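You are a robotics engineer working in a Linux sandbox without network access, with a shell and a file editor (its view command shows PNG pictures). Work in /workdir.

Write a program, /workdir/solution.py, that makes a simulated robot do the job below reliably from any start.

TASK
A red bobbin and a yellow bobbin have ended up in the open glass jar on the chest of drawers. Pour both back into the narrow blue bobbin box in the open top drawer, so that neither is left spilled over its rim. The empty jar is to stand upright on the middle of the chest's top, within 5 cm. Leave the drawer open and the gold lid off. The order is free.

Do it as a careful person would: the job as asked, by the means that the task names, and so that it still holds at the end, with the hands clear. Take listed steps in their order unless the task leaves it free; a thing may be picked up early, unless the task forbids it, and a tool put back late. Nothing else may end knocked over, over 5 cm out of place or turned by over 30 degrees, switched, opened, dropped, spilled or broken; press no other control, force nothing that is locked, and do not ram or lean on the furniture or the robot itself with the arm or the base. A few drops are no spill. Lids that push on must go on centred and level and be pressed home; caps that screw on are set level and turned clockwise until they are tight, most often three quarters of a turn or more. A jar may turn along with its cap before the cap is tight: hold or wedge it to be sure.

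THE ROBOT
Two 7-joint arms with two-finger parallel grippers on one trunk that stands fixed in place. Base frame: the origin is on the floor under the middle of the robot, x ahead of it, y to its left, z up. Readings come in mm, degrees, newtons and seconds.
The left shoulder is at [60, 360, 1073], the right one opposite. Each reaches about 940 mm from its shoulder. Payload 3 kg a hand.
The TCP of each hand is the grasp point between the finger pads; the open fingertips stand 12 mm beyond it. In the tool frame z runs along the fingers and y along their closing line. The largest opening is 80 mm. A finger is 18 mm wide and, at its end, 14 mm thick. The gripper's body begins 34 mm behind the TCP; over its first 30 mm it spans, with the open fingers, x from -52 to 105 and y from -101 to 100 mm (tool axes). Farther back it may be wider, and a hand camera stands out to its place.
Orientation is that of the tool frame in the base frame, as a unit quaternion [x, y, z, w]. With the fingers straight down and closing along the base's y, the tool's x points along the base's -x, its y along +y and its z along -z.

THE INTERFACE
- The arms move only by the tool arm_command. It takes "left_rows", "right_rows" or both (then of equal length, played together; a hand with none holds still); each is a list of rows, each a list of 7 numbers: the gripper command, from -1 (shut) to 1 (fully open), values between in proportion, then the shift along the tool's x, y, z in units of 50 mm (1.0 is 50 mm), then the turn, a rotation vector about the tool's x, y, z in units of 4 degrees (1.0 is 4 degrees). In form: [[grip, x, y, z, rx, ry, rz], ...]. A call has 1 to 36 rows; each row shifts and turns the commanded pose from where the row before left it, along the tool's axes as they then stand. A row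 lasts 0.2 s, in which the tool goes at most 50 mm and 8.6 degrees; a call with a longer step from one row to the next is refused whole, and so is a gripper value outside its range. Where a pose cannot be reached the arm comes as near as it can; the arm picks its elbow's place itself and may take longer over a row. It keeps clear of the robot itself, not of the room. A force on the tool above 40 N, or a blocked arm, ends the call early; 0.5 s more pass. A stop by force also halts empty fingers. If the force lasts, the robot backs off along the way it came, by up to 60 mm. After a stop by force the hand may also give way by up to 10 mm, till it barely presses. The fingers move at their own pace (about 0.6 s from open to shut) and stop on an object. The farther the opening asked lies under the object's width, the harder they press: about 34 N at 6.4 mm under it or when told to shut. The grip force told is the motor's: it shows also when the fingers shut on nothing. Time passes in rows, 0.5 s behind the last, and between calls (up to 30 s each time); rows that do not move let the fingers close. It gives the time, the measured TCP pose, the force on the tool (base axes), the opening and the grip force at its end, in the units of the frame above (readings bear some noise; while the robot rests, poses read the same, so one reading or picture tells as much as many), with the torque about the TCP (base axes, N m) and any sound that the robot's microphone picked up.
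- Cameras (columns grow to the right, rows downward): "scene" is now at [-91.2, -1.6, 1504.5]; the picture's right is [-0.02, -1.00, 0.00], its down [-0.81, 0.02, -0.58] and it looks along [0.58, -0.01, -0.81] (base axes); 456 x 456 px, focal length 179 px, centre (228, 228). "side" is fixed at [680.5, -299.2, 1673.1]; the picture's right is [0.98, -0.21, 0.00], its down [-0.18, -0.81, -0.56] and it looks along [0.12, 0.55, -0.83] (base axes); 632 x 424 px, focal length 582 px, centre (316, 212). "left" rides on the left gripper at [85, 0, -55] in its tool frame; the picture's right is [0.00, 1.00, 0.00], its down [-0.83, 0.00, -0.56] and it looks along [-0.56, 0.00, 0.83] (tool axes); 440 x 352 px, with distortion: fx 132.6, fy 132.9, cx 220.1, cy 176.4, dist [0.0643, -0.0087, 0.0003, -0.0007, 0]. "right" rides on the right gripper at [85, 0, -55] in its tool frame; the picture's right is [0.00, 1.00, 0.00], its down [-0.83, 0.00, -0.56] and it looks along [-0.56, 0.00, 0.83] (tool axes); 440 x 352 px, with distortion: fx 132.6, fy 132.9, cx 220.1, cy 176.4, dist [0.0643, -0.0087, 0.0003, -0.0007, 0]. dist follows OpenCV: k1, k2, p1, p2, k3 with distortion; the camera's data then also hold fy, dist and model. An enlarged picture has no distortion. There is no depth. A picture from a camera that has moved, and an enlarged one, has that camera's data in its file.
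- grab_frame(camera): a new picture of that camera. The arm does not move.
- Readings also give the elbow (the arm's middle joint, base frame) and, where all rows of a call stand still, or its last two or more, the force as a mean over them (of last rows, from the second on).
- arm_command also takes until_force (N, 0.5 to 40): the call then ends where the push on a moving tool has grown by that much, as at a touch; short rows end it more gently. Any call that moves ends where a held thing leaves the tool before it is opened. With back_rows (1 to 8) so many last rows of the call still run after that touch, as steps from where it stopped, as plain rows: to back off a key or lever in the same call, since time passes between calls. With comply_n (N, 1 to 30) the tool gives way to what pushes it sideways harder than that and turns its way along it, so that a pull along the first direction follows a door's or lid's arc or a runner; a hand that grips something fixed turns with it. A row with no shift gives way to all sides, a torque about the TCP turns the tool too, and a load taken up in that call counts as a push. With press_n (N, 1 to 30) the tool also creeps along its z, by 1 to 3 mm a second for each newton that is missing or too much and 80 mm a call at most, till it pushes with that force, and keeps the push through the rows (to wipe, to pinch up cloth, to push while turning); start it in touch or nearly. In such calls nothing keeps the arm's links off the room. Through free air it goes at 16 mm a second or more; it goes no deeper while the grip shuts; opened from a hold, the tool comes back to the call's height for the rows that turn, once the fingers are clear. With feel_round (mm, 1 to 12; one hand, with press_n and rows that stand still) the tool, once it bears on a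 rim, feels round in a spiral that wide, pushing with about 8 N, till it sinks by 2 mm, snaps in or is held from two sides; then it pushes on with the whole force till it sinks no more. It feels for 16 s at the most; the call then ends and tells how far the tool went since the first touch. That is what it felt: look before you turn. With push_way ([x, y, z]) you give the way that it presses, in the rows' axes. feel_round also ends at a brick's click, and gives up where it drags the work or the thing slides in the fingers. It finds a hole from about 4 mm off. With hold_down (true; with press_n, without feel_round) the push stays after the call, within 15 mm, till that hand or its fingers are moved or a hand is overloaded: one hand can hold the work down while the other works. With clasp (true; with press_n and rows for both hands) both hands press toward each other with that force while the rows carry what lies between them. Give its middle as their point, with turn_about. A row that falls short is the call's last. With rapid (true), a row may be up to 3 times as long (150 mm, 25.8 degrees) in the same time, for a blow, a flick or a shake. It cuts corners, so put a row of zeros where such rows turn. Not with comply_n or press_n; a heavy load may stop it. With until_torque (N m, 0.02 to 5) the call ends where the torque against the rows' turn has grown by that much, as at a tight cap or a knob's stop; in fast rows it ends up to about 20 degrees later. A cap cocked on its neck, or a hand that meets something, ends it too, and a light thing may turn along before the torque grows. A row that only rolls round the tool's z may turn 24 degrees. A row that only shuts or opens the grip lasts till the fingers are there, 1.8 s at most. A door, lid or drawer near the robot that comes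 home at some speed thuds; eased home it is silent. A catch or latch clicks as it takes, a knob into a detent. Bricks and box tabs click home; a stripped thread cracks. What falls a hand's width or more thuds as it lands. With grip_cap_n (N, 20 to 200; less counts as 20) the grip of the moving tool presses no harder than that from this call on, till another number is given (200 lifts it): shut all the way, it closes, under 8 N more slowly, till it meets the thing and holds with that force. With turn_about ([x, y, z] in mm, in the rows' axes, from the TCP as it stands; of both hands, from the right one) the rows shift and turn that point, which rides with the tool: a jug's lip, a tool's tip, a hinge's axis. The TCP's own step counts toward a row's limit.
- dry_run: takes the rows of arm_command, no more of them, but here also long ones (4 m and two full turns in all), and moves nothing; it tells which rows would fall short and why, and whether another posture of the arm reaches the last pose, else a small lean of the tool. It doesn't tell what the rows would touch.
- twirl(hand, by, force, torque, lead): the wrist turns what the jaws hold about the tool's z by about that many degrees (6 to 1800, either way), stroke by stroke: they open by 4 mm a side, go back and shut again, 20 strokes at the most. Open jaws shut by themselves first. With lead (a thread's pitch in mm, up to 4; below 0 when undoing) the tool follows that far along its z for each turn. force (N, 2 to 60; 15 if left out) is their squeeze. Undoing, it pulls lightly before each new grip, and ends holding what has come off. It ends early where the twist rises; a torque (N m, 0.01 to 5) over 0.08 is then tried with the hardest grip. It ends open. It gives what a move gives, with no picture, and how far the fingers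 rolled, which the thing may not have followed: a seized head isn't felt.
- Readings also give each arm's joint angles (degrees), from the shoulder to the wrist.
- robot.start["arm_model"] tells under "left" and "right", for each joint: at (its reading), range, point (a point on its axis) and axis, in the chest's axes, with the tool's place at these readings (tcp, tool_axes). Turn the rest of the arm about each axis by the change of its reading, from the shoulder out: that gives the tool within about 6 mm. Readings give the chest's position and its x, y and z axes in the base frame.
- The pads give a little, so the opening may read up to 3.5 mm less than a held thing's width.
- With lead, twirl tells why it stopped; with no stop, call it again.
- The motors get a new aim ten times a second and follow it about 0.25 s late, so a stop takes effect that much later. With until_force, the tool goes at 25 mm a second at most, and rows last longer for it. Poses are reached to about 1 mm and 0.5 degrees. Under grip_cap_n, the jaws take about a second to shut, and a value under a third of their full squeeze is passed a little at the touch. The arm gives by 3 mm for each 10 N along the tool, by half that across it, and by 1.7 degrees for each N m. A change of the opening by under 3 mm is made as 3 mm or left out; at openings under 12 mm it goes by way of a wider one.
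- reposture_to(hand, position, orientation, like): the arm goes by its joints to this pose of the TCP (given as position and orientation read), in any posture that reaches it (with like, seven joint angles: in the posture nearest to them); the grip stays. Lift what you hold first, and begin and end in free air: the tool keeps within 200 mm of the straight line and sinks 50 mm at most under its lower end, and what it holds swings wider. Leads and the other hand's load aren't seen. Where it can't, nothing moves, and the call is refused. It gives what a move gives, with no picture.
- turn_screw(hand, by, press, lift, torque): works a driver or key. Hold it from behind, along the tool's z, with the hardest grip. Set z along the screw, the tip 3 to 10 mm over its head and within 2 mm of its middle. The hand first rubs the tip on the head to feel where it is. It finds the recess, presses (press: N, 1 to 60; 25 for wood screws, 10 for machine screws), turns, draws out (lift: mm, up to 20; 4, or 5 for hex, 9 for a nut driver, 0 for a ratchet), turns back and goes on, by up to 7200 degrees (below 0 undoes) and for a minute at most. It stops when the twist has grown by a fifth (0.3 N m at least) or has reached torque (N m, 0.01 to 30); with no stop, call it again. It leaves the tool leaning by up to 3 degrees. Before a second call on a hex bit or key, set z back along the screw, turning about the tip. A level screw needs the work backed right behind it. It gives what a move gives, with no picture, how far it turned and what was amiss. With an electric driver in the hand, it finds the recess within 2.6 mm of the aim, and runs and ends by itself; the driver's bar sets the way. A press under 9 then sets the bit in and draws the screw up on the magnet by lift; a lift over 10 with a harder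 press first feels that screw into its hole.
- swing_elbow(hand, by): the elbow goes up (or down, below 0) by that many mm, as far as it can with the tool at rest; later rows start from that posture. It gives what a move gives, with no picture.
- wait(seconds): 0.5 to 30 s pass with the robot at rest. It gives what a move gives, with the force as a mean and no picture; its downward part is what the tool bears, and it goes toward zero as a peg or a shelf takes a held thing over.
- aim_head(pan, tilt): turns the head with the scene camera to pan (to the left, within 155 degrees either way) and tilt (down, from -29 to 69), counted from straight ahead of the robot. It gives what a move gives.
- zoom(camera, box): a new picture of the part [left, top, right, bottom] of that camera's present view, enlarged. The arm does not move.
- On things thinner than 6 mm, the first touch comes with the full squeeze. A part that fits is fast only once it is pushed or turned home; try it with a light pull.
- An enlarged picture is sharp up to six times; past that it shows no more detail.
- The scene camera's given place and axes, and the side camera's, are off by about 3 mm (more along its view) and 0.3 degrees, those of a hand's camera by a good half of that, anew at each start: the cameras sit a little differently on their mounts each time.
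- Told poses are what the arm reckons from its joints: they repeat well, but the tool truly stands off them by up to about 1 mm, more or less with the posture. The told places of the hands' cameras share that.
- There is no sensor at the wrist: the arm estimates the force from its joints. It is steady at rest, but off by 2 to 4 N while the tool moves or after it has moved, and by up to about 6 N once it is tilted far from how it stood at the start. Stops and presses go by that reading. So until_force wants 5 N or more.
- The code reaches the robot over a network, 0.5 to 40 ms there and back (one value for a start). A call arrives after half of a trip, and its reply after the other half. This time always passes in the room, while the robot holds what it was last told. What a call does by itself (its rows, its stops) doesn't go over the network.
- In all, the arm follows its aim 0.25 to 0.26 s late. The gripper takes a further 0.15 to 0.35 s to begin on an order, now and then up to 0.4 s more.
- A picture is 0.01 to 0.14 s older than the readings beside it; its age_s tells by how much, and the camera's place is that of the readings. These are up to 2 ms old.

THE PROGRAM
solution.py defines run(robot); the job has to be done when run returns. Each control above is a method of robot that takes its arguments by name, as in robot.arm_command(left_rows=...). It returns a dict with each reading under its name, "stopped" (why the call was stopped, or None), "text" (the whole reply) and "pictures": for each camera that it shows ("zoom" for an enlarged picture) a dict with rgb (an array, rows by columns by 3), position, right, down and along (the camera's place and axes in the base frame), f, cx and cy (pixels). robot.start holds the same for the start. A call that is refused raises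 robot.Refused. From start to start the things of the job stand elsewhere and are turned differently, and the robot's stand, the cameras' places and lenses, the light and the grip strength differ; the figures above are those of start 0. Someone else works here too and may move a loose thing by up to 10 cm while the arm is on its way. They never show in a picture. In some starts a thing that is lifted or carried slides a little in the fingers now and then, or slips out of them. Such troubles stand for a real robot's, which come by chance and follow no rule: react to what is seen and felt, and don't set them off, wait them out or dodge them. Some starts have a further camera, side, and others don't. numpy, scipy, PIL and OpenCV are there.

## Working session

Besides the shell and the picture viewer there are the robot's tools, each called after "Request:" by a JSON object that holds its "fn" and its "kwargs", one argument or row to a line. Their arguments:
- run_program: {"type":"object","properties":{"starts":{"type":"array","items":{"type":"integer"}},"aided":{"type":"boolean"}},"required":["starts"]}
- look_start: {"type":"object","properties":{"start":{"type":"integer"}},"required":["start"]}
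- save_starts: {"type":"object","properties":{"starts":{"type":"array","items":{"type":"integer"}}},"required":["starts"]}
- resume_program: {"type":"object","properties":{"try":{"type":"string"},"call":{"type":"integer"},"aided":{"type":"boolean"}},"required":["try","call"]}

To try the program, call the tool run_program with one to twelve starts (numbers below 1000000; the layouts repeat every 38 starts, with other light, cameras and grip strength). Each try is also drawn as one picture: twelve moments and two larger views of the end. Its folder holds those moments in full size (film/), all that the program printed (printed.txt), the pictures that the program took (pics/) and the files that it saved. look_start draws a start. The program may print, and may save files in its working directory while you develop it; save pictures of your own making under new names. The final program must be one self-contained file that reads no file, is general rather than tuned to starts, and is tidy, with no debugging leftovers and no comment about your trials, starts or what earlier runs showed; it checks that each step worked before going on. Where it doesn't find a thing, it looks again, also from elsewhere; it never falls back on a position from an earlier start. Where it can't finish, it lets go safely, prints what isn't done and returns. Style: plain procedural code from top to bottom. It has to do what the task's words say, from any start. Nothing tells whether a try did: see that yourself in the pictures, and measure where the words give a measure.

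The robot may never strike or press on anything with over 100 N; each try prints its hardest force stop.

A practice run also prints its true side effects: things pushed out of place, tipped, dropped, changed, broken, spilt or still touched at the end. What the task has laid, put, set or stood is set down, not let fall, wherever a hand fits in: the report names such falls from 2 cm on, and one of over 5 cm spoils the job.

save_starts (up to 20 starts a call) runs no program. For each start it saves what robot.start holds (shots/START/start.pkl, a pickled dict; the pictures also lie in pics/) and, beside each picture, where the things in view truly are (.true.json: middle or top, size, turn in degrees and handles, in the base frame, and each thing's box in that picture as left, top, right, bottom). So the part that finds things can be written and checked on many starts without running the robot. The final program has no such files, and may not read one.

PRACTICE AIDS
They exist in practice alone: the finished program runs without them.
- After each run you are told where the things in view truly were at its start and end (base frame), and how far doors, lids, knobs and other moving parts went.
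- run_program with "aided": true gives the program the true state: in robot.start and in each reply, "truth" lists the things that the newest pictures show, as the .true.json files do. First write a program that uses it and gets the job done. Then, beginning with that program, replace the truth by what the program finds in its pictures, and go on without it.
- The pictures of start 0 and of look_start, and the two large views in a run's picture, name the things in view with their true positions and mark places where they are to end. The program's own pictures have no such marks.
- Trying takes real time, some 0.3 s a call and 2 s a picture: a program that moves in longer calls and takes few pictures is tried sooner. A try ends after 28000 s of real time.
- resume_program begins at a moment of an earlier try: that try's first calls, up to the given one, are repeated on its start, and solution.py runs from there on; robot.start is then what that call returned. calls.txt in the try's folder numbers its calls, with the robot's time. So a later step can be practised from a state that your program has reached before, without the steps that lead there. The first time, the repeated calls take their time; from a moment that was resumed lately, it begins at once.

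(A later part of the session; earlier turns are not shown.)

View /workdir/runs/031_start2/film.png

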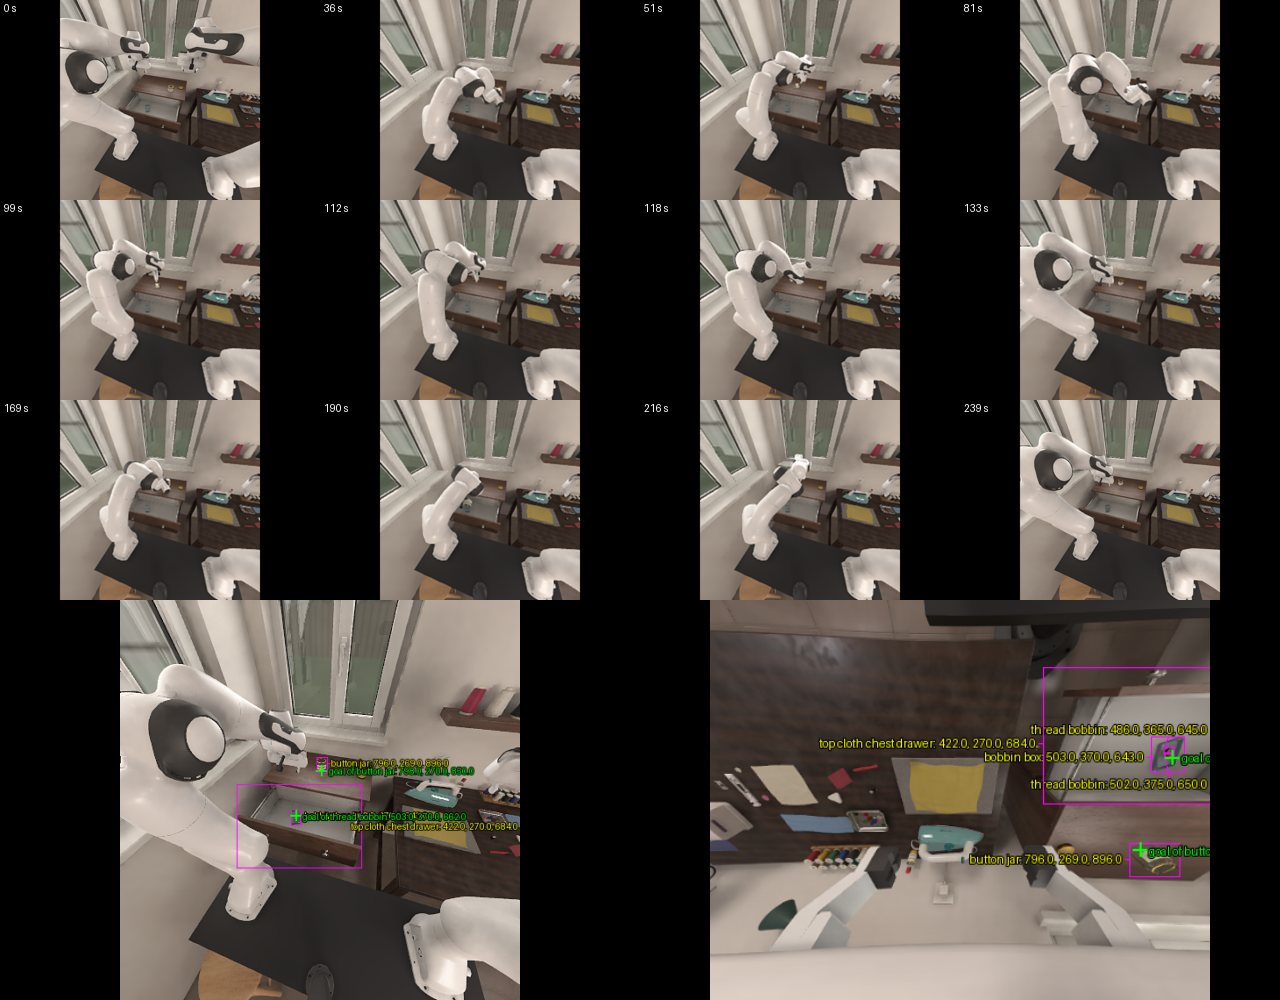

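```bash
cd /workdir && cat runs/031_start2/printed.txt; cut -c1-190 runs/031_start2/log.txt | head -70
```

```text
    51.3 None [721.1 262.7 974.1] [ 17.8  38.   -7.7  76.   -9.   83.4 -37.5] [-1.0, 0.6, 0.4] 80.0 []
    52.2 None [721.1 262.7 974.1] [ 17.8  38.   -7.7  76.   -9.   83.4 -37.5] [-1.0, 0.6, 0.3] 80.0 []
    54.9 None [ 631.7  210.6 1054.1] [ 25.   20.   -7.6  92.3  -9.2  86.5 -31.5] [1.1, 2.3, -2.9] 80.0 []
    56.5 None [ 560.  300. 1150.] [  3.9 -10.2   2.7 118.4   0.5  71.8   6.7] [0.4, -0.4, -0.7] 80.0 []
find_chest (array([799.8, 269. ,   0.1]), 0.48) 0.1s
find_box (array([504. , 370.1,  23.1]), 0.66) 0.3s
plan_pour (array([170.8,  28.9,  30. ,   8.1, -10.7,  38.6, -10.7, 649.3,   8.3,  21.5,  88.7,   0.6]), array([20.7, 30.7,  4.9]), array([20.5, 70.7, 70.6, 30.6])) 21.4s
    81.1 None [ 590.4   69.4 1040.1] [ 51.8  14.7  -5.8 124.4 -96.8  76.8 -40.4] [-0.1, -0.6, 0.7] 80.0 []
find_jar (array([661.4, 225.8]), 0.03) 0.2s
find_jar (array([694.7, 277.3]), 0.07) 0.2s
find_jar (array([827.4, 244.3]), 0.01) 0.1s
find_jar (array([940.4, 462.6]), 0.0) 0.2s
    83.2 None [ 600.1  260.4 1040.1] [  40.1    0.1  -15.1  143.4 -117.2   66.6  -31.8] [1.0, -3.0, -0.1] 80.0 []
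find_jar (array([690.9, 289.6]), 0.11) 0.2s
find_jar (array([690.9, 290. ]), 0.11) 0.2s
find_jar (array([844., 151.]), 0.01) 0.2s
find_jar (array([848.9, 283.9]), 0.0) 0.2s
    85.6 None [ 700.   119.1 1080.5] [  45.4   18.6  -13.2  113.1 -102.6   64.4  -45.9] [-0.5, -1.6, -1.1] 80.0 []
find_jar (array([732.8, 210.8]), 0.05) 0.1s
find_jar (array([701.8, 260.2]), 0.05) 0.2s
find_jar (array([785.1,  -5.7]), 0.03) 0.2s
find_jar (array([887.1, 349.6]), 0.01) 0.2s
    89.4 None [ 700.1  409.1 1150.7] [-0.9 15.  -4.  87.1  1.2 77.9 -5. ] [-0.7, 0.6, -0.1] 80.0 []
tinted_spots [(array([811.1, -31. , 850. ]), 1.0), (array([708.7, 298.9, 850. ]), 0.98)] 0.1s
find_lying_jar (array([774.1,  24. , 126.7]), 0.25) 0.4s
find_lying_jar (array([708. , 294.9, 119.8]), 0.89) 0.4s
plan_fetch (array([704.5, 300.9, 886. ]), array([ 45.1,  22.6, -45. , 105.5,  22.8,  58. , -69.7]), array([704.5, 300.9, 886. ]), array([  3.5,  -6.1, -99.8]), array([-49.6,  86.6,  -7. ])) 
    98.9 None [ 689.4  300.5 1010.2] [ -1.3  17.4   7.2 104.8  -1.5  57.2 -57.7] [1.9, 1.1, -1.3] 80.0 []
    99.6 None [ 689.3  299.4 1009.7] [ -1.9  16.7   7.2 106.4   1.2  54.9 -55.9] [0.6, 0.8, -1.0] 80.0 []
    100.9 None [ 689.3  298.8 1009.8] [ 15.   16.8 -11.  106.3   7.9  55.2 -60.2] [0.2, 1.0, -1.4] 80.0 []
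    102.0 None [ 689.3  299.1 1010.1] [ 26.5  17.9 -23.7 106.1  12.6  55.8 -63.3] [0.8, -1.0, -0.3] 80.0 []
    103.1 None [ 689.   299.8 1010.3] [ 42.3  21.5 -41.7 105.6  20.8  57.6 -68.4] [-0.3, 1.3, -1.1] 80.0 []
    104.8 None [703.1 304.  936.2] [ 37.3  29.5 -36.7 105.3  26.6  51.2 -72.5] [0.4, 0.9, -0.7] 80.0 []
    107.3 None [704.8 300.8 885.9] [ 36.   34.6 -34.3 105.7  30.8  46.3 -75.3] [-0.4, 0.7, -0.6] 80.0 []
    109.5 None [704.6 300.9 885.8] [ 35.9  34.6 -34.3 105.7  30.8  46.3 -75.4] [-0.3, 1.0, -1.0] 69.3 []
    111.7 None [ 689.8  299.3 1009.7] [ 41.8  21.3 -41.  105.7  20.3  57.2 -68.4] [-0.1, 1.0, -3.3] 69.3 []
    113.1 None [ 689.8  299.7 1009.9] [ 19.2  17.2 -15.7 106.1   9.3  55.5 -61.3] [1.3, 1.3, -2.4] 69.3 []
    114.5 None [ 689.4  299.8 1010.2] [ -2.2  16.7   7.5 106.3   1.1  55.  -56. ] [1.8, 1.2, -3.5] 69.3 []
    118.4 None [ 690.3  299.2 1010.2] [  8.7  15.    4.8 113.1 -52.6  52.5 -72.9] [0.5, 0.0, -3.1] 69.3 []
find_slide (array([-1.9, -0.8, -2.8, -1. ]), 0.7) 0.1s
    121.1 None [797.7 267.2 945.1] [  21.1   36.9   -6.   104.  -123.7   59.2  -29.2] [0.6, -0.5, -2.7] 69.3 []
find_slide (array([-1.7, -0.4, -1.3,  0. ]), 0.7) 0.1s
    122.1 None [796.9 267.9 919.4] [  21.1   39.7   -5.8  102.9 -123.1   59.6  -28.9] [0.4, 0.0, -2.4] 69.3 []
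find_slide (array([-1.3, -0.6, -1.7,  0. ]), 0.7) 0.1s
    126.5 None [797.2 267.8 902.1] [  21.2   41.8   -5.8  101.9 -123.3   60.2  -27.8] [1.0, -0.7, -0.8] 80.0 []
    129.2 None [706.2 216.5 981.8] [  27.8   23.1   -3.5  120.6 -116.8   65.7  -31.9] [0.5, -1.6, -1.9] 80.0 []
find_jar (array([798.2, 268.6]), 0.26) 0.1s
    132.7 None [ 533.7  369.9 1020.4] [ -3.1  -9.    1.9 136.9   0.2  52.1  -1. ] [1.1, 1.0, -1.1] 80.0 []
find_box (array([503.8, 369.5,  23.4]), 0.6) 0.0s
tinted_spots [(array([515.1, 353.7, 651. ]), 0.05), (array([535.6, 361.5, 651. ]), 0.04)] 0.0s
    134.0 None [ 533.7  269.6 1020.6] [  7.4  -7.6   3.4 135.2   0.2  52.4  10.8] [0.7, 1.6, -0.8] 80.0 []
find_box (array([503.8, 369.9,  23.4]), 0.59) 0.0s
tinted_spots [(array([524.6, 357.1, 651. ]), 0.11), (array([504.1, 349.3, 651. ]), 0.09)] 0.0s
    134.8 None [ 533.7  269.6 1020.7] [  7.4  -7.6   3.4 135.2   0.3  52.4  10.8] [1.7, 0.7, -1.1] 80.0 []
    136.0 None [ 559.8  300.2 1150.5] [  5.6 -10.3   1.2 118.4   0.1  71.9   6.9] [-0.1, 1.5, 0.4] 80.0 []
find_chest (array([798.8, 270.2,   0.2]), 0.45) 0.1s
find_box (array([503.6, 370.3,  23.2]), 0.66) 0.3s
plan_pour (array([171.1,  29.4,  29.7,   7.2, -10.2,  39.1, -10.5, 649.1,   8.2,  20.8,  76.8,   0.7]), array([20.7, 31.2,  4.9]), array([20.6, 70. , 70.5, 31.9])) 20.3s
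    159.6 None [ 589.9   69.4 1040.1] [ 52.2  14.8  -6.2 124.5 -96.9  77.  -40.4] [0.6, -0.5, 0.5] 80.0 []
find_jar (array([760.4,  42.9]), 0.02) 0.1s
find_jar (array([798.4, 268. ]), 0.32) 0.1s
    161.5 None [699.7 211.1 983.4] [  39.4   23.2  -15.   121.  -114.    62.9  -30. ] [-0.7, -1.6, -0.5] 80.0 []
find_jar (array([798.8, 269.1]), 0.25) 0.1s
    162.9 None [737.6 233.6 903.1] [  37.    37.2  -16.8  112.3 -117.3   60.7  -22.3] [-0.1, -1.2, -0.8] 80.0 []
find_jar (array([796.2, 267.2]), 0.37) 0.1s
    164.9 None [791.8 264.7 903.2] [  31.9   42.4  -18.   102.5 -119.2   54.5  -24.2] [-0.3, 0.0, 0.8] 80.0 []
find_jar (array([797.7, 268.3]), 0.61) 0.1s
    165.7 None [793.6 266.  902.8] [  31.9   42.9  -18.   102.  -118.8   55.1  -24.2] [1.1, -2.3, -2.4] 80.0 []
    167.4 None [793.4 265.8 902.6] [  31.9   42.9  -18.   102.  -118.8   55.1  -24.2] [0.9, -0.8, -1.0] 69.2 []
find_slide (array([-2.6, -0.4,  3.2,  1.5]), 0.68) 0.1s
```

Request:
{"fn": "resume_program", "kwargs": {
  "try": "030_start13",
  "call": 18
}}

```text
start 13: the program ran to its end; ended at 1057 s after 518 calls; force stops 0; side effects: none; picture: runs/032_start13/film.png
truly, at the start (base frame, mm): button jar middle [750.0, 69.0, 896.0], turned -90.0 degrees; bobbin box top [500.0, 309.0, 638.0], turned -120.0 degrees; cloth chest top top [848.0, 270.0, 850.0], turned -90.0 degrees; thread bobbin middle [750.0, 82.0, 860.0], turned -90.0 degrees; bobbin box middle [500.0, 309.0, 643.0], turned -120.0 degrees; thread bobbin middle [750.0, 56.0, 860.0], turned -90.0 degrees; jar lid middle [850.0, -51.0, 857.0], turned -90.0 degrees
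truly, at the end (base frame, mm): button jar middle [854.0, 272.0, 896.0], turned 15.0 degrees; bobbin box top [476.0, 322.0, 638.0], turned -106.0 degrees; cloth chest top top [848.0, 270.0, 850.0], turned -90.0 degrees; thread bobbin middle [667.0, 285.0, 646.0], turned 47.0 degrees; bobbin box middle [476.0, 322.0, 643.0], turned -106.0 degrees; thread bobbin middle [460.0, 326.0, 649.0], turned -177.0 degrees; top cloth chest drawer middle [472.0, 270.0, 684.0], slid to 310.0 (shut 0.0, open 313.0)
truly, parts that move: top cloth chest drawer slides from 0 (shut) to 313 (open) mm: 310 at the start, 310 to 310 on the way, 310 at the end; middle cloth chest drawer slides from 0 (shut) to 313 (open) mm: 0 at the start, 0 to 0 on the way, 0 at the end
Setback: stopped in row 5 (left hand): the held thing left the tool; the commanded pose is now the measured one
Not done: 1 of the two bobbins seen lying in the box.
```

Request:
{"fn": "resume_program", "kwargs": {
  "try": "030_start4",
  "call": 18
}}

```text
start 4: the program ran to its end; ended at 246 s after 114 calls; force stops 0; side effects: none; picture: runs/033_start4/film.png
truly, at the start (base frame, mm): button jar middle [750.0, 118.0, 896.0], turned -90.0 degrees; bobbin box top [557.0, 351.0, 638.0], turned -84.0 degrees; cloth chest top top [848.0, 270.0, 850.0], turned -90.0 degrees; thread bobbin middle [750.0, 131.0, 860.0], turned -90.0 degrees; bobbin box middle [557.0, 351.0, 643.0], turned -84.0 degrees; thread bobbin middle [750.0, 105.0, 860.0], turned -90.0 degrees
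truly, at the end (base frame, mm): button jar middle [850.0, 266.0, 896.0], turned -46.0 degrees; bobbin box top [557.0, 351.0, 638.0], turned -84.0 degrees; cloth chest top top [848.0, 270.0, 850.0], turned -90.0 degrees; thread bobbin middle [551.0, 361.0, 645.0], turned 174.0 degrees; bobbin box middle [557.0, 351.0, 643.0], turned -84.0 degrees; thread bobbin middle [564.0, 385.0, 645.0], turned -43.0 degrees; top cloth chest drawer middle [472.0, 270.0, 684.0], slid to 310.1 (shut 0.0, open 313.0)
truly, parts that move: top cloth chest drawer slides from 0 (shut) to 313 (open) mm: 310 at the start, 310 to 310.1 on the way, 310.1 at the end; middle cloth chest drawer slides from 0 (shut) to 313 (open) mm: 0 at the start, 0 to 0 on the way, 0 at the end
```

Request:
{"fn": "resume_program", "kwargs": {
  "try": "030_start9",
  "call": 18
}}

```text
start 9: the program ran to its end; ended at 354 s after 139 calls; force stops 0; side effects: bobbin box was pushed out of place; picture: runs/034_start9/film.png
truly, at the start (base frame, mm): button jar middle [717.0, 150.0, 896.0], turned -90.0 degrees; bobbin box top [535.0, 333.0, 638.0], turned 62.0 degrees; cloth chest top top [848.0, 270.0, 850.0], turned -90.0 degrees; thread bobbin middle [717.0, 163.0, 860.0], turned -90.0 degrees; bobbin box middle [535.0, 333.0, 643.0], turned 62.0 degrees; thread bobbin middle [717.0, 137.0, 860.0], turned -90.0 degrees; jar lid middle [817.0, 30.0, 857.0], turned -90.0 degrees; second window sash middle [543.0, 852.0, 1465.0], turned to 0.0 degrees (shut 0.0, open 80.0)
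truly, at the end (base frame, mm): button jar middle [848.0, 273.0, 896.0], turned -167.0 degrees; bobbin box top [485.0, 506.0, 638.0], turned 18.0 degrees; cloth chest top top [848.0, 270.0, 850.0], turned -90.0 degrees; thread bobbin middle [460.0, 486.0, 645.0], turned -41.0 degrees; bobbin box middle [485.0, 506.0, 643.0], turned 18.0 degrees; thread bobbin middle [481.0, 516.0, 645.0], turned -178.0 degrees; top cloth chest drawer middle [472.0, 270.0, 684.0], slid to 310.1 (shut 0.0, open 313.0)
truly, parts that move: second window sash turns from 0 (shut) to 80 (open) degrees: 0 at the start, 0 to 0 on the way, 0 at the end; top cloth chest drawer slides from 0 (shut) to 313 (open) mm: 310 at the start, 310 to 310.1 on the way, 310.1 at the end; middle cloth chest drawer slides from 0 (shut) to 313 (open) mm: 0 at the start, 0 to 0 on the way, 0 at the end
Setback: there is no room to pour
Setback: there is no room to pour
Setback: there is no room to pour
Setback: there is no room to pour
```

Request:
{"fn": "resume_program", "kwargs": {
  "try": "030_start11",
  "call": 18
}}

```text
start 11: the program ran to its end; ended at 325 s after 166 calls; force stops 0; side effects: none; picture: runs/035_start11/film.png
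truly, at the start (base frame, mm): button jar middle [700.0, 112.0, 896.0], turned -90.0 degrees; bobbin box top [467.0, 373.0, 638.0], turned -64.0 degrees; cloth chest top top [798.0, 270.0, 850.0], turned -90.0 degrees; thread bobbin middle [700.0, 125.0, 860.0], turned -90.0 degrees; bobbin box middle [467.0, 373.0, 643.0], turned -64.0 degrees; thread bobbin middle [700.0, 99.0, 860.0], turned -90.0 degrees; jar lid middle [800.0, -8.0, 857.0], turned -90.0 degrees
truly, at the end (base frame, mm): button jar middle [793.0, 264.0, 896.0], turned 165.0 degrees; bobbin box top [467.0, 373.0, 638.0], turned -64.0 degrees; cloth chest top top [798.0, 270.0, 850.0], turned -90.0 degrees; thread bobbin middle [483.0, 377.0, 649.0], turned 26.0 degrees; bobbin box middle [467.0, 373.0, 643.0], turned -64.0 degrees; thread bobbin middle [453.0, 367.0, 649.0], turned 23.0 degrees; top cloth chest drawer middle [422.0, 270.0, 684.0], slid to 310.0 (shut 0.0, open 313.0)
truly, parts that move: top cloth chest drawer slides from 0 (shut) to 313 (open) mm: 310 at the start, 310 to 310 on the way, 310 at the end; middle cloth chest drawer slides from 0 (shut) to 313 (open) mm: 0 at the start, 0 to 0 on the way, 0 at the end
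Setback: the jar can't be taken
```

Request:
{"fn": "resume_program", "kwargs": {
  "try": "024_start133",
  "call": 44
}}

```text
start 133: the program ran to its end; ended at 461 s after 172 calls; force stops 0; side effects: none; picture: runs/036_start133/film.png
truly, at the start (base frame, mm): button jar middle [719.0, 150.0, 896.0], turned -90.0 degrees; bobbin box top [559.0, 431.0, 638.0], turned -151.0 degrees; cloth chest top top [848.0, 270.0, 850.0], turned -90.0 degrees; thread bobbin middle [719.0, 163.0, 860.0], turned -90.0 degrees; bobbin box middle [559.0, 431.0, 643.0], turned -151.0 degrees; thread bobbin middle [719.0, 137.0, 860.0], turned -90.0 degrees; jar lid middle [819.0, 30.0, 857.0], turned -90.0 degrees
truly, at the end (base frame, mm): button jar middle [848.0, 264.0, 896.0], turned -90.0 degrees; bobbin box top [559.0, 431.0, 638.0], turned -151.0 degrees; cloth chest top top [848.0, 270.0, 850.0], turned -90.0 degrees; thread bobbin middle [582.0, 429.0, 645.0], turned 93.0 degrees; bobbin box middle [559.0, 431.0, 643.0], turned -151.0 degrees; thread bobbin middle [545.0, 432.0, 645.0], turned 94.0 degrees; top cloth chest drawer middle [472.0, 270.0, 684.0], slid to 310.0 (shut 0.0, open 313.0)
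truly, parts that move: top cloth chest drawer slides from 0 (shut) to 313 (open) mm: 310 at the start, 310 to 310 on the way, 310 at the end; middle cloth chest drawer slides from 0 (shut) to 313 (open) mm: 0 at the start, 0 to 0 on the way, 0 at the end
Setback: there is no room to pour
```

```bash
cd /workdir && for r in 032_start13 034_start9 035_start11 036_start133; do echo "=== $r"; grep -v "^ .*None" runs/$r/log.txt | grep -v find_slide | grep -v find_chest| cut -c1-230 | head -90; done
```

```text
=== 032_start13
find_box (array([475.9, 321.1,  73.7]), 0.69) 0.3s
plan_pour (array([ 89.3,  17.2,  14.9, -14.6,  -1. , -31.1,  -4.9, 646.4,   9. ,  16.4,  -6. ,   0.6]), array([21.5, 31.2,  5. ]), array([21.6, 70.2, 87.3, 16.9])) 20.5s
find_jar (array([722.9, -13.4]), 0.02) 0.2s
find_jar (array([858.5, 261.6]), 0.01) 0.2s
find_jar (array([825. , 245.7]), 0.0) 0.1s
find_jar (array([1065.3,  586.4]), 0.0) 0.2s
find_jar (array([763.3,  14.2]), 0.03) 0.1s
find_jar (array([639.7, 244.5]), 0.01) 0.2s
find_jar (array([868.1, 180.4]), 0.0) 0.1s
find_jar (array([1079.7,  458.8]), 0.0) 0.2s
find_jar (array([651.4, 254.8]), 0.02) 0.1s
find_jar (array([651.4, 255.7]), 0.03) 0.2s
find_jar (array([917.6, 278.5]), 0.01) 0.2s
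find_jar (array([919.1, 359.2]), 0.01) 0.2s
tinted_spots [(array([848.1, -52.1, 850. ]), 0.9), (array([1034.3,  111.7,  850. ]), 0.22)] 0.1s
find_lying_jar (array([831.9, -41.6, 303.3]), 0.24) 0.4s
find_lying_jar (array([1070.1,   58.2,   93.8]), 0.13) 0.4s
tinted_spots [(array([854.2, -49.1, 850. ]), 0.96), (array([1034.7,  419.7,  850. ]), 0.2)] 0.0s
find_lying_jar (array([814.7, -41.4, 151.5]), 0.24) 0.4s
find_lying_jar (array([1073.4,  466.2,  269.4]), 0.15) 0.4s
tinted_spots [(array([624.6, 373.1, 635. ]), 0.96), (array([480.6, 341.3, 635. ]), 0.57)] 0.0s
find_lying_jar (array([613.6, 394.9, 248.7]), 0.61) 0.4s
find_lying_jar (array([464.8, 316.8,  73.1]), 0.15) 0.4s
plan_fetch (array([611.1, 388.4, 671. ]), array([ 84.2,  52.4, -85. , 123.6,  95.2,  41.4,  11.6]), array([604.3, 389.4, 679.8]), array([ 61. ,  -8.4, -78.8]), array([-36.2, -91.4, -18.2])) 0.8s
find_jar (array([854.4, 266.1]), 0.32) 0.1s
find_box (array([475.2, 320.9,  73.6]), 0.51) 0.0s
tinted_spots [(array([486.1, 326. , 651. ]), 0.06), (array([476.1, 306. , 651. ]), 0.05)] 0.0s
find_box (array([475.3, 322. ,  73.6]), 0.52) 0.0s
tinted_spots [(array([490.7, 324.8, 651. ]), 0.08), (array([478.8, 305.4, 651. ]), 0.06)] 0.0s
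find_box (array([475.6, 321.2,  73.5]), 0.68) 0.3s
plan_pour (array([ 95.2,  17.4,  18.4, -11.5,  -2.4, -28.4,  -6.6, 646.1,   8.3,  15.5,   3.3,   0.6]), array([22. , 30.9,  5. ]), array([20.5, 69.4, 87.6, 17.4])) 20.8s
find_jar (array([837.8, 223. ]), 0.01) 0.1s
find_jar (array([854.1, 266.7]), 0.19) 0.1s
find_jar (array([854.1, 266.3]), 0.32) 0.1s
find_jar (array([853.3, 266.7]), 0.45) 0.1s
find_jar (array([853.7, 267.1]), 0.67) 0.1s
find_box (array([474.5, 322.5,  73.7]), 0.62) 0.1s
plan_pour (array([ 92.7,  13.6,  15.6, -10.9,  -1.7, -27.1,  -6.3, 646.2,   8. ,  15.5,  -6.6,   0.6]), array([21.6, 31.5,  4.7]), array([20.9, 67.5, 84.7, 16.8])) 3.1s
find_box (array([474.7, 325. ,  72.8]), 0.28) 0.1s
plan_pour (array([ 93.3,  16.1,  16.7, -11.5,  -2.9, -29.5,  -6.2, 646. ,   8.6,  15.2,  -2.7,   0.6]), array([21.8, 31.4,  5. ]), array([21.5, 68.8, 88.1, 18.4])) 3.1s
tinted_spots [(array([496.6, 301.8, 702.4]), 0.41)] 0.0s
find_box (array([474.4, 324.3,  73.8]), 0.31) 0.1s
plan_pour (array([ 96.3,  18.4,  17.7, -11.3,  -2.9, -28.1,  -7.2, 646.3,   8.3,  14.7,   0.4,   0.6]), array([21.4, 31.6,  4.9]), array([20.7, 69.6, 87.8, 17.3])) 3.4s
tinted_spots [(array([495.9, 302.3, 702.8]), 0.43)] 0.0s
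find_box (array([474.3, 324.7,  73.5]), 0.32) 0.1s
plan_pour (array([ 95.5,  18.1,  17.9, -10.4,  -2.7, -28.1,  -6.9, 646. ,   8.5,  14.6,   2.4,   0.6]), array([22. , 31. ,  4.9]), array([20.7, 68.4, 87.5, 18.2])) 3.2s
tinted_spots [(array([494.5, 301.7, 700.3]), 0.44)] 0.0s
find_jar (array([850.9, 270.4]), 0.37) 0.1s
find_box (array([474.9, 321.2,  73.6]), 0.51) 0.0s
tinted_spots [(array([458.3, 325. , 651. ]), 0.79), (array([482.9, 327.1, 651. ]), 0.07)] 0.0s
find_box (array([475.6, 321.8,  73.6]), 0.52) 0.0s
tinted_spots [(array([457.7, 325. , 651. ]), 0.86), (array([475.3, 310.4, 651. ]), 0.06)] 0.0s
find_box (array([474. , 321.5,  73. ]), 0.62) 0.3s
plan_pour (array([ 92.7,  18. ,  18.7, -12. ,  -2.5, -28.7,  -5.3, 646. ,   8.8,  15.2,  -0.7,   0.3]), array([22. , 27.2,  5. ]), array([21.5, 69. , 86.8, 17. ])) 20.0s
find_jar (array([725.1,  -6.5]), 0.01) 0.1s
find_jar (array([849.6, 269.7]), 0.18) 0.1s
find_jar (array([851.1, 269.7]), 0.33) 0.1s
find_jar (array([936.2, 296.3]), 0.17) 0.1s
find_jar (array([935.9, 296.3]), 0.21) 0.1s
find_jar (array([935.5, 296.3]), 0.37) 0.1s
find_jar (array([935.5, 296.7]), 0.66) 0.1s
    341.1 stopped in row 5 (left hand): the held thing left the tool; the commanded pose is now the measured one [824.3 277.9 958.9] [ 22.9  38.6 -11.8  92.7 -90.1  45.4 -53.8] [-2.0, -0.6, 0.4] 19.2 ['stopped in row 5 (left hand)
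find_box (array([473.7, 321.7,  73.2]), 0.62) 0.3s
plan_pour (array([ 90.3,  17.4,  17.1, -13.8,  -0.6, -30.3,  -5.8, 646.3,   9. ,  15.9,  -9.7,   0.4]), array([21.9, 28.9,  5. ]), array([20.6, 69.9, 87.2, 17.3])) 20.2s
find_jar (array([722.9, -13.9]), 0.02) 0.1s
find_jar (array([884., 297.]), 0.12) 0.1s
find_jar (array([883.6, 297.4]), 0.17) 0.1s
find_jar (array([884.7, 298.2]), 0.31) 0.1s
find_jar (array([884.3, 298.2]), 0.38) 0.1s
find_jar (array([884.7, 298.6]), 0.68) 0.1s
find_box (array([473.7, 322.7,  73.7]), 0.57) 0.1s
plan_pour (array([ 94.1,  18.7,  18.7, -11.3,  -2.1, -26.5,  -4.6, 646.1,   8.4,  15.7,   2.3,   0.4]), array([22.3, 28.2,  5. ]), array([20.7, 68.6, 84.8, 15.4])) 3.3s
find_box (array([474.8, 324.4,  73.9]), 0.29) 0.1s
plan_pour (array([ 95.6,  17.2,  18.4, -11.7,  -2.6, -25.4,  -5.5, 646.1,   8.4,  15.3,   3.2,   0.4]), array([22.8, 27.9,  4.9]), array([20.7, 69.6, 84.4, 14.1])) 3.1s
tinted_spots [(array([492.8, 301.7, 699.6]), 0.46)] 0.0s
find_box (array([474.6, 324.3,  74. ]), 0.29) 0.1s
plan_pour (array([ 90.9,  16.3,  15.7,  -9.4,  -0.5, -21.6,  -5.9, 646.8,   7.3,  30.5,   0.1,   0.4]), array([22.3, 26.4,  4.8]), array([20.5, 65.2, 78. , 13.4])) 3.3s
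tinted_spots [(array([492.3, 303.2, 696.8]), 0.45)] 0.0s
find_box (array([474.4, 324.6,  73.1]), 0.26) 0.1s
plan_pour (array([ 84.1,  15.3,  12.9, -12.5,   2.3, -21.5,  -8.1, 651.1,   4. ,  31.4,  -7.5,   0.4]), array([21. , 23.5,  4.9]), array([20.3, 66.6, 75.7, 13.7])) 3.2s
tinted_spots [(array([491.4, 297.5, 697.9]), 0.53)] 0.0s
find_jar (array([852.6, 272.2]), 0.39) 0.1s
find_box (array([475.4, 321.1,  73.8]), 0.5) 0.0s
tinted_spots [(array([457.6, 324.2, 651. ]), 0.79), (array([481.3, 323.5, 651. ]), 0.06)] 0.0s
find_box (array([475.3, 321.8,  73.6]), 0.51) 0.0s
tinted_spots [(array([457.5, 325. , 651. ]), 0.86), (array([473.6, 308.8, 651. ]), 0.06)] 0.0s
find_box (array([473.9, 321.7,  73.4]), 0.63) 0.3s
plan_pour (array([ 93.7,  18.5,  20.2, -11.7,  -2.4, -28.6,  -3.6, 646. ,   8.5,  15.4,  -0.2,   0.4]), array([21.5, 28.4,  4.9]), array([21. , 69. , 87. , 16.9])) 20.2s
find_jar (array([722.4, -13.8]), 0.02) 0.1s
find_jar (array([851.7, 271.3]), 0.18) 0.1s
=== 034_start9
find_box (array([483.9, 509.8,  19.4]), 0.69) 0.3s
find_box (array([484.4, 508.6,  17.2]), 0.69) 0.3s
plan_pour (array([197.2, -17.9, -30.8,  -1.1, -16.4,  40.8, -16.7, 680.8,   4.5,  34.9,  39.1,   0.6]), array([ 8.4,  2.4, 22.3]), array([10.3, 51.9, 93.8, 41.9])) 19.4s
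find_jar (array([713.1,  63.7]), 0.04) 0.2s
find_jar (array([849.4, 374.6]), 0.01) 0.1s
find_jar (array([844. , 293.5]), 0.01) 0.2s
find_jar (array([885. , 424.5]), 0.01) 0.1s
find_jar (array([721.8,  49.6]), 0.03) 0.1s
find_jar (array([687.3, 432.8]), 0.02) 0.2s
find_jar (array([885.5, 224.5]), 0.01) 0.1s
find_jar (array([884.6, 474.5]), 0.01) 0.2s
find_jar (array([877.1, -82.9]), 0.02) 0.2s
find_jar (array([832.7, 334.7]), 0.01) 0.1s
find_jar (array([930.5, 162.9]), 0.02) 0.1s
find_jar (array([927.3, 417.4]), 0.01) 0.2s
tinted_spots [(array([826.2,   6.1, 850. ]), 1.0), (array([1028.3,  164. ,  850. ]), 0.42)] 0.1s
find_lying_jar (array([794.2,  46.1, 296.7]), 0.22) 0.4s
find_lying_jar (array([1044.3,  167.5,  268.1]), 0.16) 0.4s
tinted_spots [(array([823.2,  19.1, 850. ]), 1.0), (array([1030.4,  389. ,  850. ]), 0.42)] 0.0s
find_lying_jar (array([788. ,  31.6, 152.1]), 0.23) 0.4s
find_lying_jar (array([1045.7,  416.8,   82.8]), 0.14) 0.4s
tinted_spots [(array([668.3, 162.2, 635. ]), 0.9), (array([631.3, 225.2, 635. ]), 0.81)] 0.0s
find_lying_jar (array([649.6, 195. , 129.2]), 0.37) 0.4s
find_lying_jar (array([632.3, 220. , 123.5]), 0.78) 0.4s
plan_fetch (array([628.5, 225.7, 671. ]), array([  81.9,   45.7,  -83.6,  124. ,   98.2,   44. , -122.6]), array([625.5, 226.8, 674.8]), array([ 60.9, -21.4, -76.4]), array([-27.9,  84.4, -45.9])) 0.8s
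find_jar (array([857.8, 275.1]), 0.42) 0.1s
find_box (array([483. , 507.1,  17.8]), 0.51) 0.0s
tinted_spots [(array([520.3, 534.8, 651. ]), 0.14), (array([526.9, 501.2, 651. ]), 0.08)] 0.0s
find_box (array([484.1, 507.8,  17.8]), 0.57) 0.0s
tinted_spots [(array([501.4, 493.4, 651. ]), 0.11), (array([521.1, 530.2, 651. ]), 0.11)] 0.0s
find_box (array([485.1, 508.7,  17.9]), 0.68) 0.3s
find_box (array([484.6, 508.7,  17.8]), 0.7) 0.3s
find_box (array([484.6, 509.2,  19. ]), 0.69) 0.3s
plan_pour (array([198.9, -14.6, -29.1,  -0.6, -16.6,  40.6, -16.6, 679.5,  14.3,  34.5,  45.9,   0.7]), array([ 7.9,  3.1, 21.3]), array([10.4, 52.4, 93.6, 41.2])) 19.6s
find_jar (array([861.7, 281.9]), 0.03) 0.1s
find_jar (array([860.3, 276. ]), 0.19) 0.1s
find_jar (array([858.8, 275.3]), 0.35) 0.1s
find_jar (array([859.5, 276.4]), 0.46) 0.1s
find_jar (array([856.5, 274.9]), 0.62) 0.1s
find_box (array([482.1, 506. ,  18.6]), 0.38) 0.1s
plan_pour (array([199. , -14.1, -29. ,   0.7, -15.7,  41.8, -15.3, 679.3,  17.7,  34.8,  48.6,   0.7]), array([ 9.4,  3.2, 21.9]), array([11.1, 53.7, 94.8, 41.2])) 3.1s
find_box (array([484.1, 505.8,  18.4]), 0.34) 0.1s
plan_pour (array([198.5, -13.7, -29.2,   2.8, -15.7,  41.5, -15.4, 678.5,  19.5,  35. ,  50.7,   0.7]), array([ 9.8,  2.8, 20.8]), array([11.3, 55.8, 94.5, 38.6])) 3.0s
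tinted_spots [(array([486.6, 476.5, 743.3]), 0.33)] 0.0s
find_box (array([484.5, 504.3,  16.2]), 0.33) 0.1s
plan_pour (array([199.5, -13.1, -28.3,   0.2, -14.5,  41.8, -14.1, 679.9,  14.4,  34.9,  43.2,   0.7]), array([10. ,  2.8, 22.4]), array([11.1, 53.3, 95. , 41.6])) 3.1s
tinted_spots [(array([486.4, 477. , 744.7]), 0.31)] 0.0s
find_box (array([484.3, 504.6,  17.2]), 0.31) 0.1s
find_jar (array([851.8, 273.8]), 0.37) 0.1s
find_box (array([482.7, 507. ,  18.3]), 0.52) 0.0s
tinted_spots [(array([478.3, 517.2, 651. ]), 0.86), (array([457.6, 487.2, 651. ]), 0.85)] 0.0s
=== 035_start11
find_box (array([469.2, 374.2, -64. ]), 0.72) 0.3s
plan_pour (array([113.2,  -4.3,  -4. ,  15.6,   1.7,  33.5,  -0.9, 646. ,   9.8,  16.5,  40.5,   0.8]), array([22.5, 24.9,  4.9]), array([24.1, 68.7, 86.6, 18.2])) 19.9s
find_jar (array([587.7, 231.9]), 0.09) 0.1s
find_jar (array([587.8, 231.6]), 0.15) 0.1s
find_jar (array([564.5, 225.6]), 0.06) 0.1s
find_jar (array([588. , 231.9]), 0.1) 0.2s
find_jar (array([588.1, 231.9]), 0.14) 0.2s
find_jar (array([565.6, 227.4]), 0.05) 0.1s
find_jar (array([588.4, 232.7]), 0.1) 0.2s
find_jar (array([587.4, 231.6]), 0.14) 0.1s
find_jar (array([564.9, 225.9]), 0.05) 0.1s
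find_jar (array([587.7, 231.2]), 0.1) 0.1s
find_jar (array([588.1, 232.3]), 0.14) 0.1s
find_jar (array([565.6, 227.4]), 0.05) 0.1s
find_jar (array([588.4, 231.9]), 0.11) 0.1s
find_jar (array([587.8, 231.9]), 0.14) 0.1s
find_jar (array([827.3, 128. ]), 0.01) 0.1s
find_jar (array([824.7, 242.3]), 0.01) 0.1s
find_jar (array([715.4,  35.3]), 0.03) 0.1s
find_jar (array([788.4, 360.7]), 0.02) 0.1s
find_jar (array([845.1, 288.5]), 0.02) 0.1s
find_jar (array([834.6, 447.5]), 0.01) 0.1s
find_jar (array([761.1,   4.3]), 0.05) 0.1s
find_jar (array([665.2, 347.6]), 0.01) 0.1s
find_jar (array([794.4,  47.8]), 0.04) 0.1s
find_jar (array([874.3, 437.8]), 0.02) 0.1s
find_box (array([469.4, 373.9, -63.4]), 0.72) 0.3s
plan_pour (array([137.9,  15.7,  15.8,  12.3,   2.3,  28.9,   6.5, 646.1,   8.5,  16.3,  53.7,   0.6]), array([22. , 27.2,  5. ]), array([20.6, 70.1, 87.9, 17.1])) 18.8s
find_jar (array([588.5, 231.9]), 0.09) 0.1s
find_jar (array([583.6, 288.7]), 0.04) 0.1s
find_jar (array([789.7, 232.6]), 0.01) 0.2s
find_jar (array([844.8, 292. ]), 0.01) 0.1s
find_jar (array([703.8,  38.3]), 0.03) 0.1s
find_jar (array([804.7, 528.3]), 0.01) 0.2s
find_jar (array([833.1, 254.3]), 0.02) 0.1s
find_jar (array([847.9, 388.7]), 0.01) 0.2s
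find_jar (array([762.7,   3.2]), 0.05) 0.1s
find_jar (array([582.5, 341.3]), 0.01) 0.1s
find_jar (array([766.3,  -0.6]), 0.04) 0.2s
find_jar (array([867.5, 281.2]), 0.02) 0.1s
tinted_spots [(array([807.8, -28.9, 850. ]), 1.0), (array([622.4, 220.5, 850. ]), 0.86)] 0.1s
find_lying_jar (array([807.1,  18.4,  45.1]), 0.24) 0.4s
find_lying_jar (array([595.1, 252. , 140.5]), 0.54) 0.3s
plan_fetch (array([589.8, 256.4, 886. ]), array([ 46.1,  22.2, -45.6, 106.5,  21.9,  56.2, -48.4]), array([589.8, 256.4, 886. ]), array([  5.4,  -4.4, -99.8]), array([-77. ,  63.5,  -7. ])) 0.8s
find_jar (array([794.8, 270.8]), 0.35) 0.1s
find_box (array([468.2, 373.4, -63.8]), 0.62) 0.0s
tinted_spots [(array([468.2, 366.7, 651. ]), 0.07), (array([497.6, 358.9, 651. ]), 0.06)] 0.0s
find_box (array([468.8, 373.5, -63.6]), 0.59) 0.0s
tinted_spots [(array([477.7, 342.2, 651. ]), 0.1), (array([474.6, 364.1, 651. ]), 0.09)] 0.0s
find_box (array([469.4, 373.5, -64.1]), 0.71) 0.3s
plan_pour (array([113.9,  -3.1,  -3.9,  16. ,  -4.1,  33.5,   0.4, 646. ,   9.9,  16.4,  40.4,   0.6]), array([23.2, 22. ,  5. ]), array([23.1, 69.1, 86.6, 18.1])) 19.2s
find_jar (array([728.2,  14. ]), 0.05) 0.1s
find_jar (array([794.2, 269.6]), 0.28) 0.1s
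find_jar (array([794.9, 270.8]), 0.26) 0.1s
find_jar (array([794.2, 270. ]), 0.43) 0.1s
find_jar (array([795.3, 270.8]), 0.6) 0.1s
find_box (array([468. , 372.3, -63.8]), 0.67) 0.1s
plan_pour (array([110.6,  -5.8,  -5.8,  15.1,  -3.6,  31.8,  -3.2, 646.2,   9.5,  24.8,  31.7,   0.6]), array([21.9, 21.4,  4.9]), array([24.2, 68.4, 85.2, 16.7])) 3.0s
find_box (array([467.1, 371.1, -64.2]), 0.41) 0.1s
plan_pour (array([110.7,  -6.7,  -6.1,  14.8,  -2.2,  32.8,  -2.4, 646.2,   9.5,  20.1,  30.5,   0.6]), array([21.9, 20.4,  5. ]), array([25.3, 68.1, 86.2, 18. ])) 2.9s
tinted_spots [(array([466.5, 346.1, 696.3]), 0.32)] 0.0s
find_box (array([467. , 371.9, -63.3]), 0.4) 0.1s
plan_pour (array([108.7,  -8.5,  -7.7,  15.7,   2.3,  32.9,  -2.9, 646. ,   9.8,  19. ,  30.4,   0.6]), array([21.7, 18.8,  4.9]), array([21.3, 69.3, 86.7, 18. ])) 2.9s
tinted_spots [(array([472.1, 347.9, 694.5]), 0.33)] 0.0s
find_box (array([467.2, 371.5, -64.1]), 0.4) 0.1s
plan_pour (array([112.8,  -4.4,  -4.5,  15.4,   1.7,  33.5,   0. , 646. ,   9.7,  19.7,  33.9,   0.6]), array([21.3, 22.6,  4.9]), array([24. , 68.6, 86.6, 18.1])) 2.9s
tinted_spots [(array([467.8, 348. , 701.5]), 0.33)] 0.0s
find_jar (array([793. , 261.8]), 0.36) 0.1s
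find_box (array([468.4, 373.4, -63.7]), 0.61) 0.0s
tinted_spots [(array([484.1, 377.8, 651. ]), 0.81), (array([453.6, 367.2, 651. ]), 0.79)] 0.0s
=== 036_start133
find_box (array([560.1, 427.6,  28.9]), 0.61) 0.3s
plan_pour (array([162.2,  -9.7,  -0.1,  13.4, -16.9,  32. , -16.9, 662.1,   1. ,  34.9, 106.7,   0.5]), array([12.4, 14.4, 11.8]), array([15.9, 60.3, 60.3, 18.6])) 19.0s
find_jar (array([838. , 223.7]), 0.03) 0.2s
find_jar (array([849.8, 267.4]), 0.16) 0.1s
find_jar (array([848.3, 266.3]), 0.29) 0.1s
find_jar (array([846.8, 265.5]), 0.48) 0.1s
find_jar (array([847.2, 265.5]), 0.69) 0.1s
find_box (array([559.4, 428.9,  29.2]), 0.32) 0.1s
plan_pour (array([162.6,  -7.9,   3.4,   6.7, -15.1,  24. , -16.4, 681.1,   2.9,  35. ,  95.6,   0.5]), array([ 8.5, 17.2, 24.1]), array([16.5, 57.9, 59.7, 17.4])) 2.9s
find_box (array([559.8, 428.5,  29.3]), 0.37) 0.1s
plan_pour (array([161.2,  -9.8,   2.7,  -0.8, -17. ,  23.6, -17. , 680.9,   2.8,  34.9,  90. ,   0.5]), array([ 8.5, 15.9, 24. ]), array([16. , 59.1, 59.1, 24.4])) 3.0s
tinted_spots [(array([528.5, 398.5, 731.8]), 0.14)] 0.0s
find_jar (array([847.8, 264.6]), 0.36) 0.1s
find_box (array([558.6, 428.2,  29.1]), 0.55) 0.0s
tinted_spots [(array([581. , 426.9, 651. ]), 0.82), (array([601.3, 433.7, 651. ]), 0.12)] 0.0s
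find_box (array([559.3, 428.1,  28.7]), 0.59) 0.0s
tinted_spots [(array([581.4, 425.3, 651. ]), 0.74), (array([598.9, 434.9, 651. ]), 0.11)] 0.0s
tinted_spots [(array([555.7, 525.5, 645. ]), 0.83)] 0.0s
tinted_spots [(array([554.7, 524.5, 645. ]), 0.71)] 0.0s
plan_fetch (array([554.7, 524.5, 645. ]), array([ 76.8,  70.5, -90.3, 103.8,  52.1,  70.4,  52.7]), array([554. , 521.6, 651.6]), array([ 10.5,  39.3, -91.4]), array([-23.6, -88.2, -40.7])) 1.6s
find_jar (array([848.1, 264.6]), 0.3) 0.1s
find_box (array([559.9, 427.6,  28.2]), 0.6) 0.2s
plan_pour (array([160.6,  -9.5,  -1.6,   5.6, -16.4,  32.5, -16.4, 661.6,   0. ,  34.9,  78.1,   0.5]), array([12.1, 14.2, 10.9]), array([16.5, 58.8, 58.8, 26.9])) 17.9s
find_jar (array([850.5, 272.6]), 0.03) 0.1s
find_jar (array([849.8, 266. ]), 0.17) 0.1s
find_jar (array([848.3, 264.5]), 0.3) 0.1s
find_jar (array([846.8, 264.5]), 0.49) 0.1s
find_jar (array([846.8, 264.5]), 0.69) 0.0s
find_box (array([558.8, 429.3,  30.8]), 0.39) 0.1s
plan_pour (array([161.9, -11.7,  -1.5,  12. , -16.2,  29.2, -16.9, 669.3,   1. ,  34.8,  83. ,   0.5]), array([10.9, 12.9, 16.8]), array([16.2, 57.3, 58.2, 17.3])) 3.0s
find_box (array([559.1, 428.4,  29.6]), 0.37) 0.1s
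find_jar (array([853.4, 268.1]), 0.38) 0.1s
find_box (array([558.7, 427.9,  29. ]), 0.56) 0.0s
tinted_spots [(array([581.1, 426.7, 651. ]), 0.79), (array([600.5, 435.1, 651. ]), 0.11)] 0.0s
find_box (array([559.1, 427.9,  28.9]), 0.58) 0.0s
tinted_spots [(array([581.1, 425.2, 651. ]), 0.71), (array([596.2, 439.2, 651. ]), 0.12)] 0.0s
find_box (array([559.6, 427.9,  29.1]), 0.62) 0.3s
plan_pour (array([161.2, -10.7,  -0.7,   0.8, -16.5,  30.9, -16.5, 662.9,   0.3,  35. ,  65.9,   0.5]), array([12.4, 14.4, 12.3]), array([16.4, 58.6, 58.6, 30. ])) 20.8s
find_jar (array([738.6, 213.5]), 0.05) 0.1s
find_jar (array([854.3, 269.2]), 0.15) 0.1s
find_jar (array([853.6, 268.4]), 0.27) 0.1s
find_jar (array([851.7, 267.3]), 0.47) 0.1s
find_jar (array([851.3, 268.1]), 0.67) 0.1s
find_box (array([559.2, 429.1,  30. ]), 0.45) 0.1s
plan_pour (array([162.9, -11.7,  -0.3,   5.8, -15.9,  28.9, -16.6, 670.2,   2.6,  35. ,  64.4,   0.5]), array([11.6, 12.8, 17.2]), array([16.3, 58.5, 59.5, 23.1])) 3.3s
find_box (array([558.9, 428.4,  28.9]), 0.41) 0.1s
plan_pour (array([161.5, -11. ,  -0.6,   9.3, -16.7,  28.6, -16.7, 668.1,   0.5,  34.9,  65.6,   0.5]), array([11.7, 14.3, 15.8]), array([16.2, 59.4, 59.4, 19.3])) 3.1s
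tinted_spots [(array([552.8, 408.3, 722.1]), 0.16)] 0.0s
find_jar (array([849.2, 265.5]), 0.33) 0.1s
find_box (array([558.4, 428.2,  28.9]), 0.55) 0.0s
tinted_spots [(array([544.9, 429.8, 651. ]), 0.79), (array([580.8, 426.9, 651. ]), 0.77)] 0.0s
```

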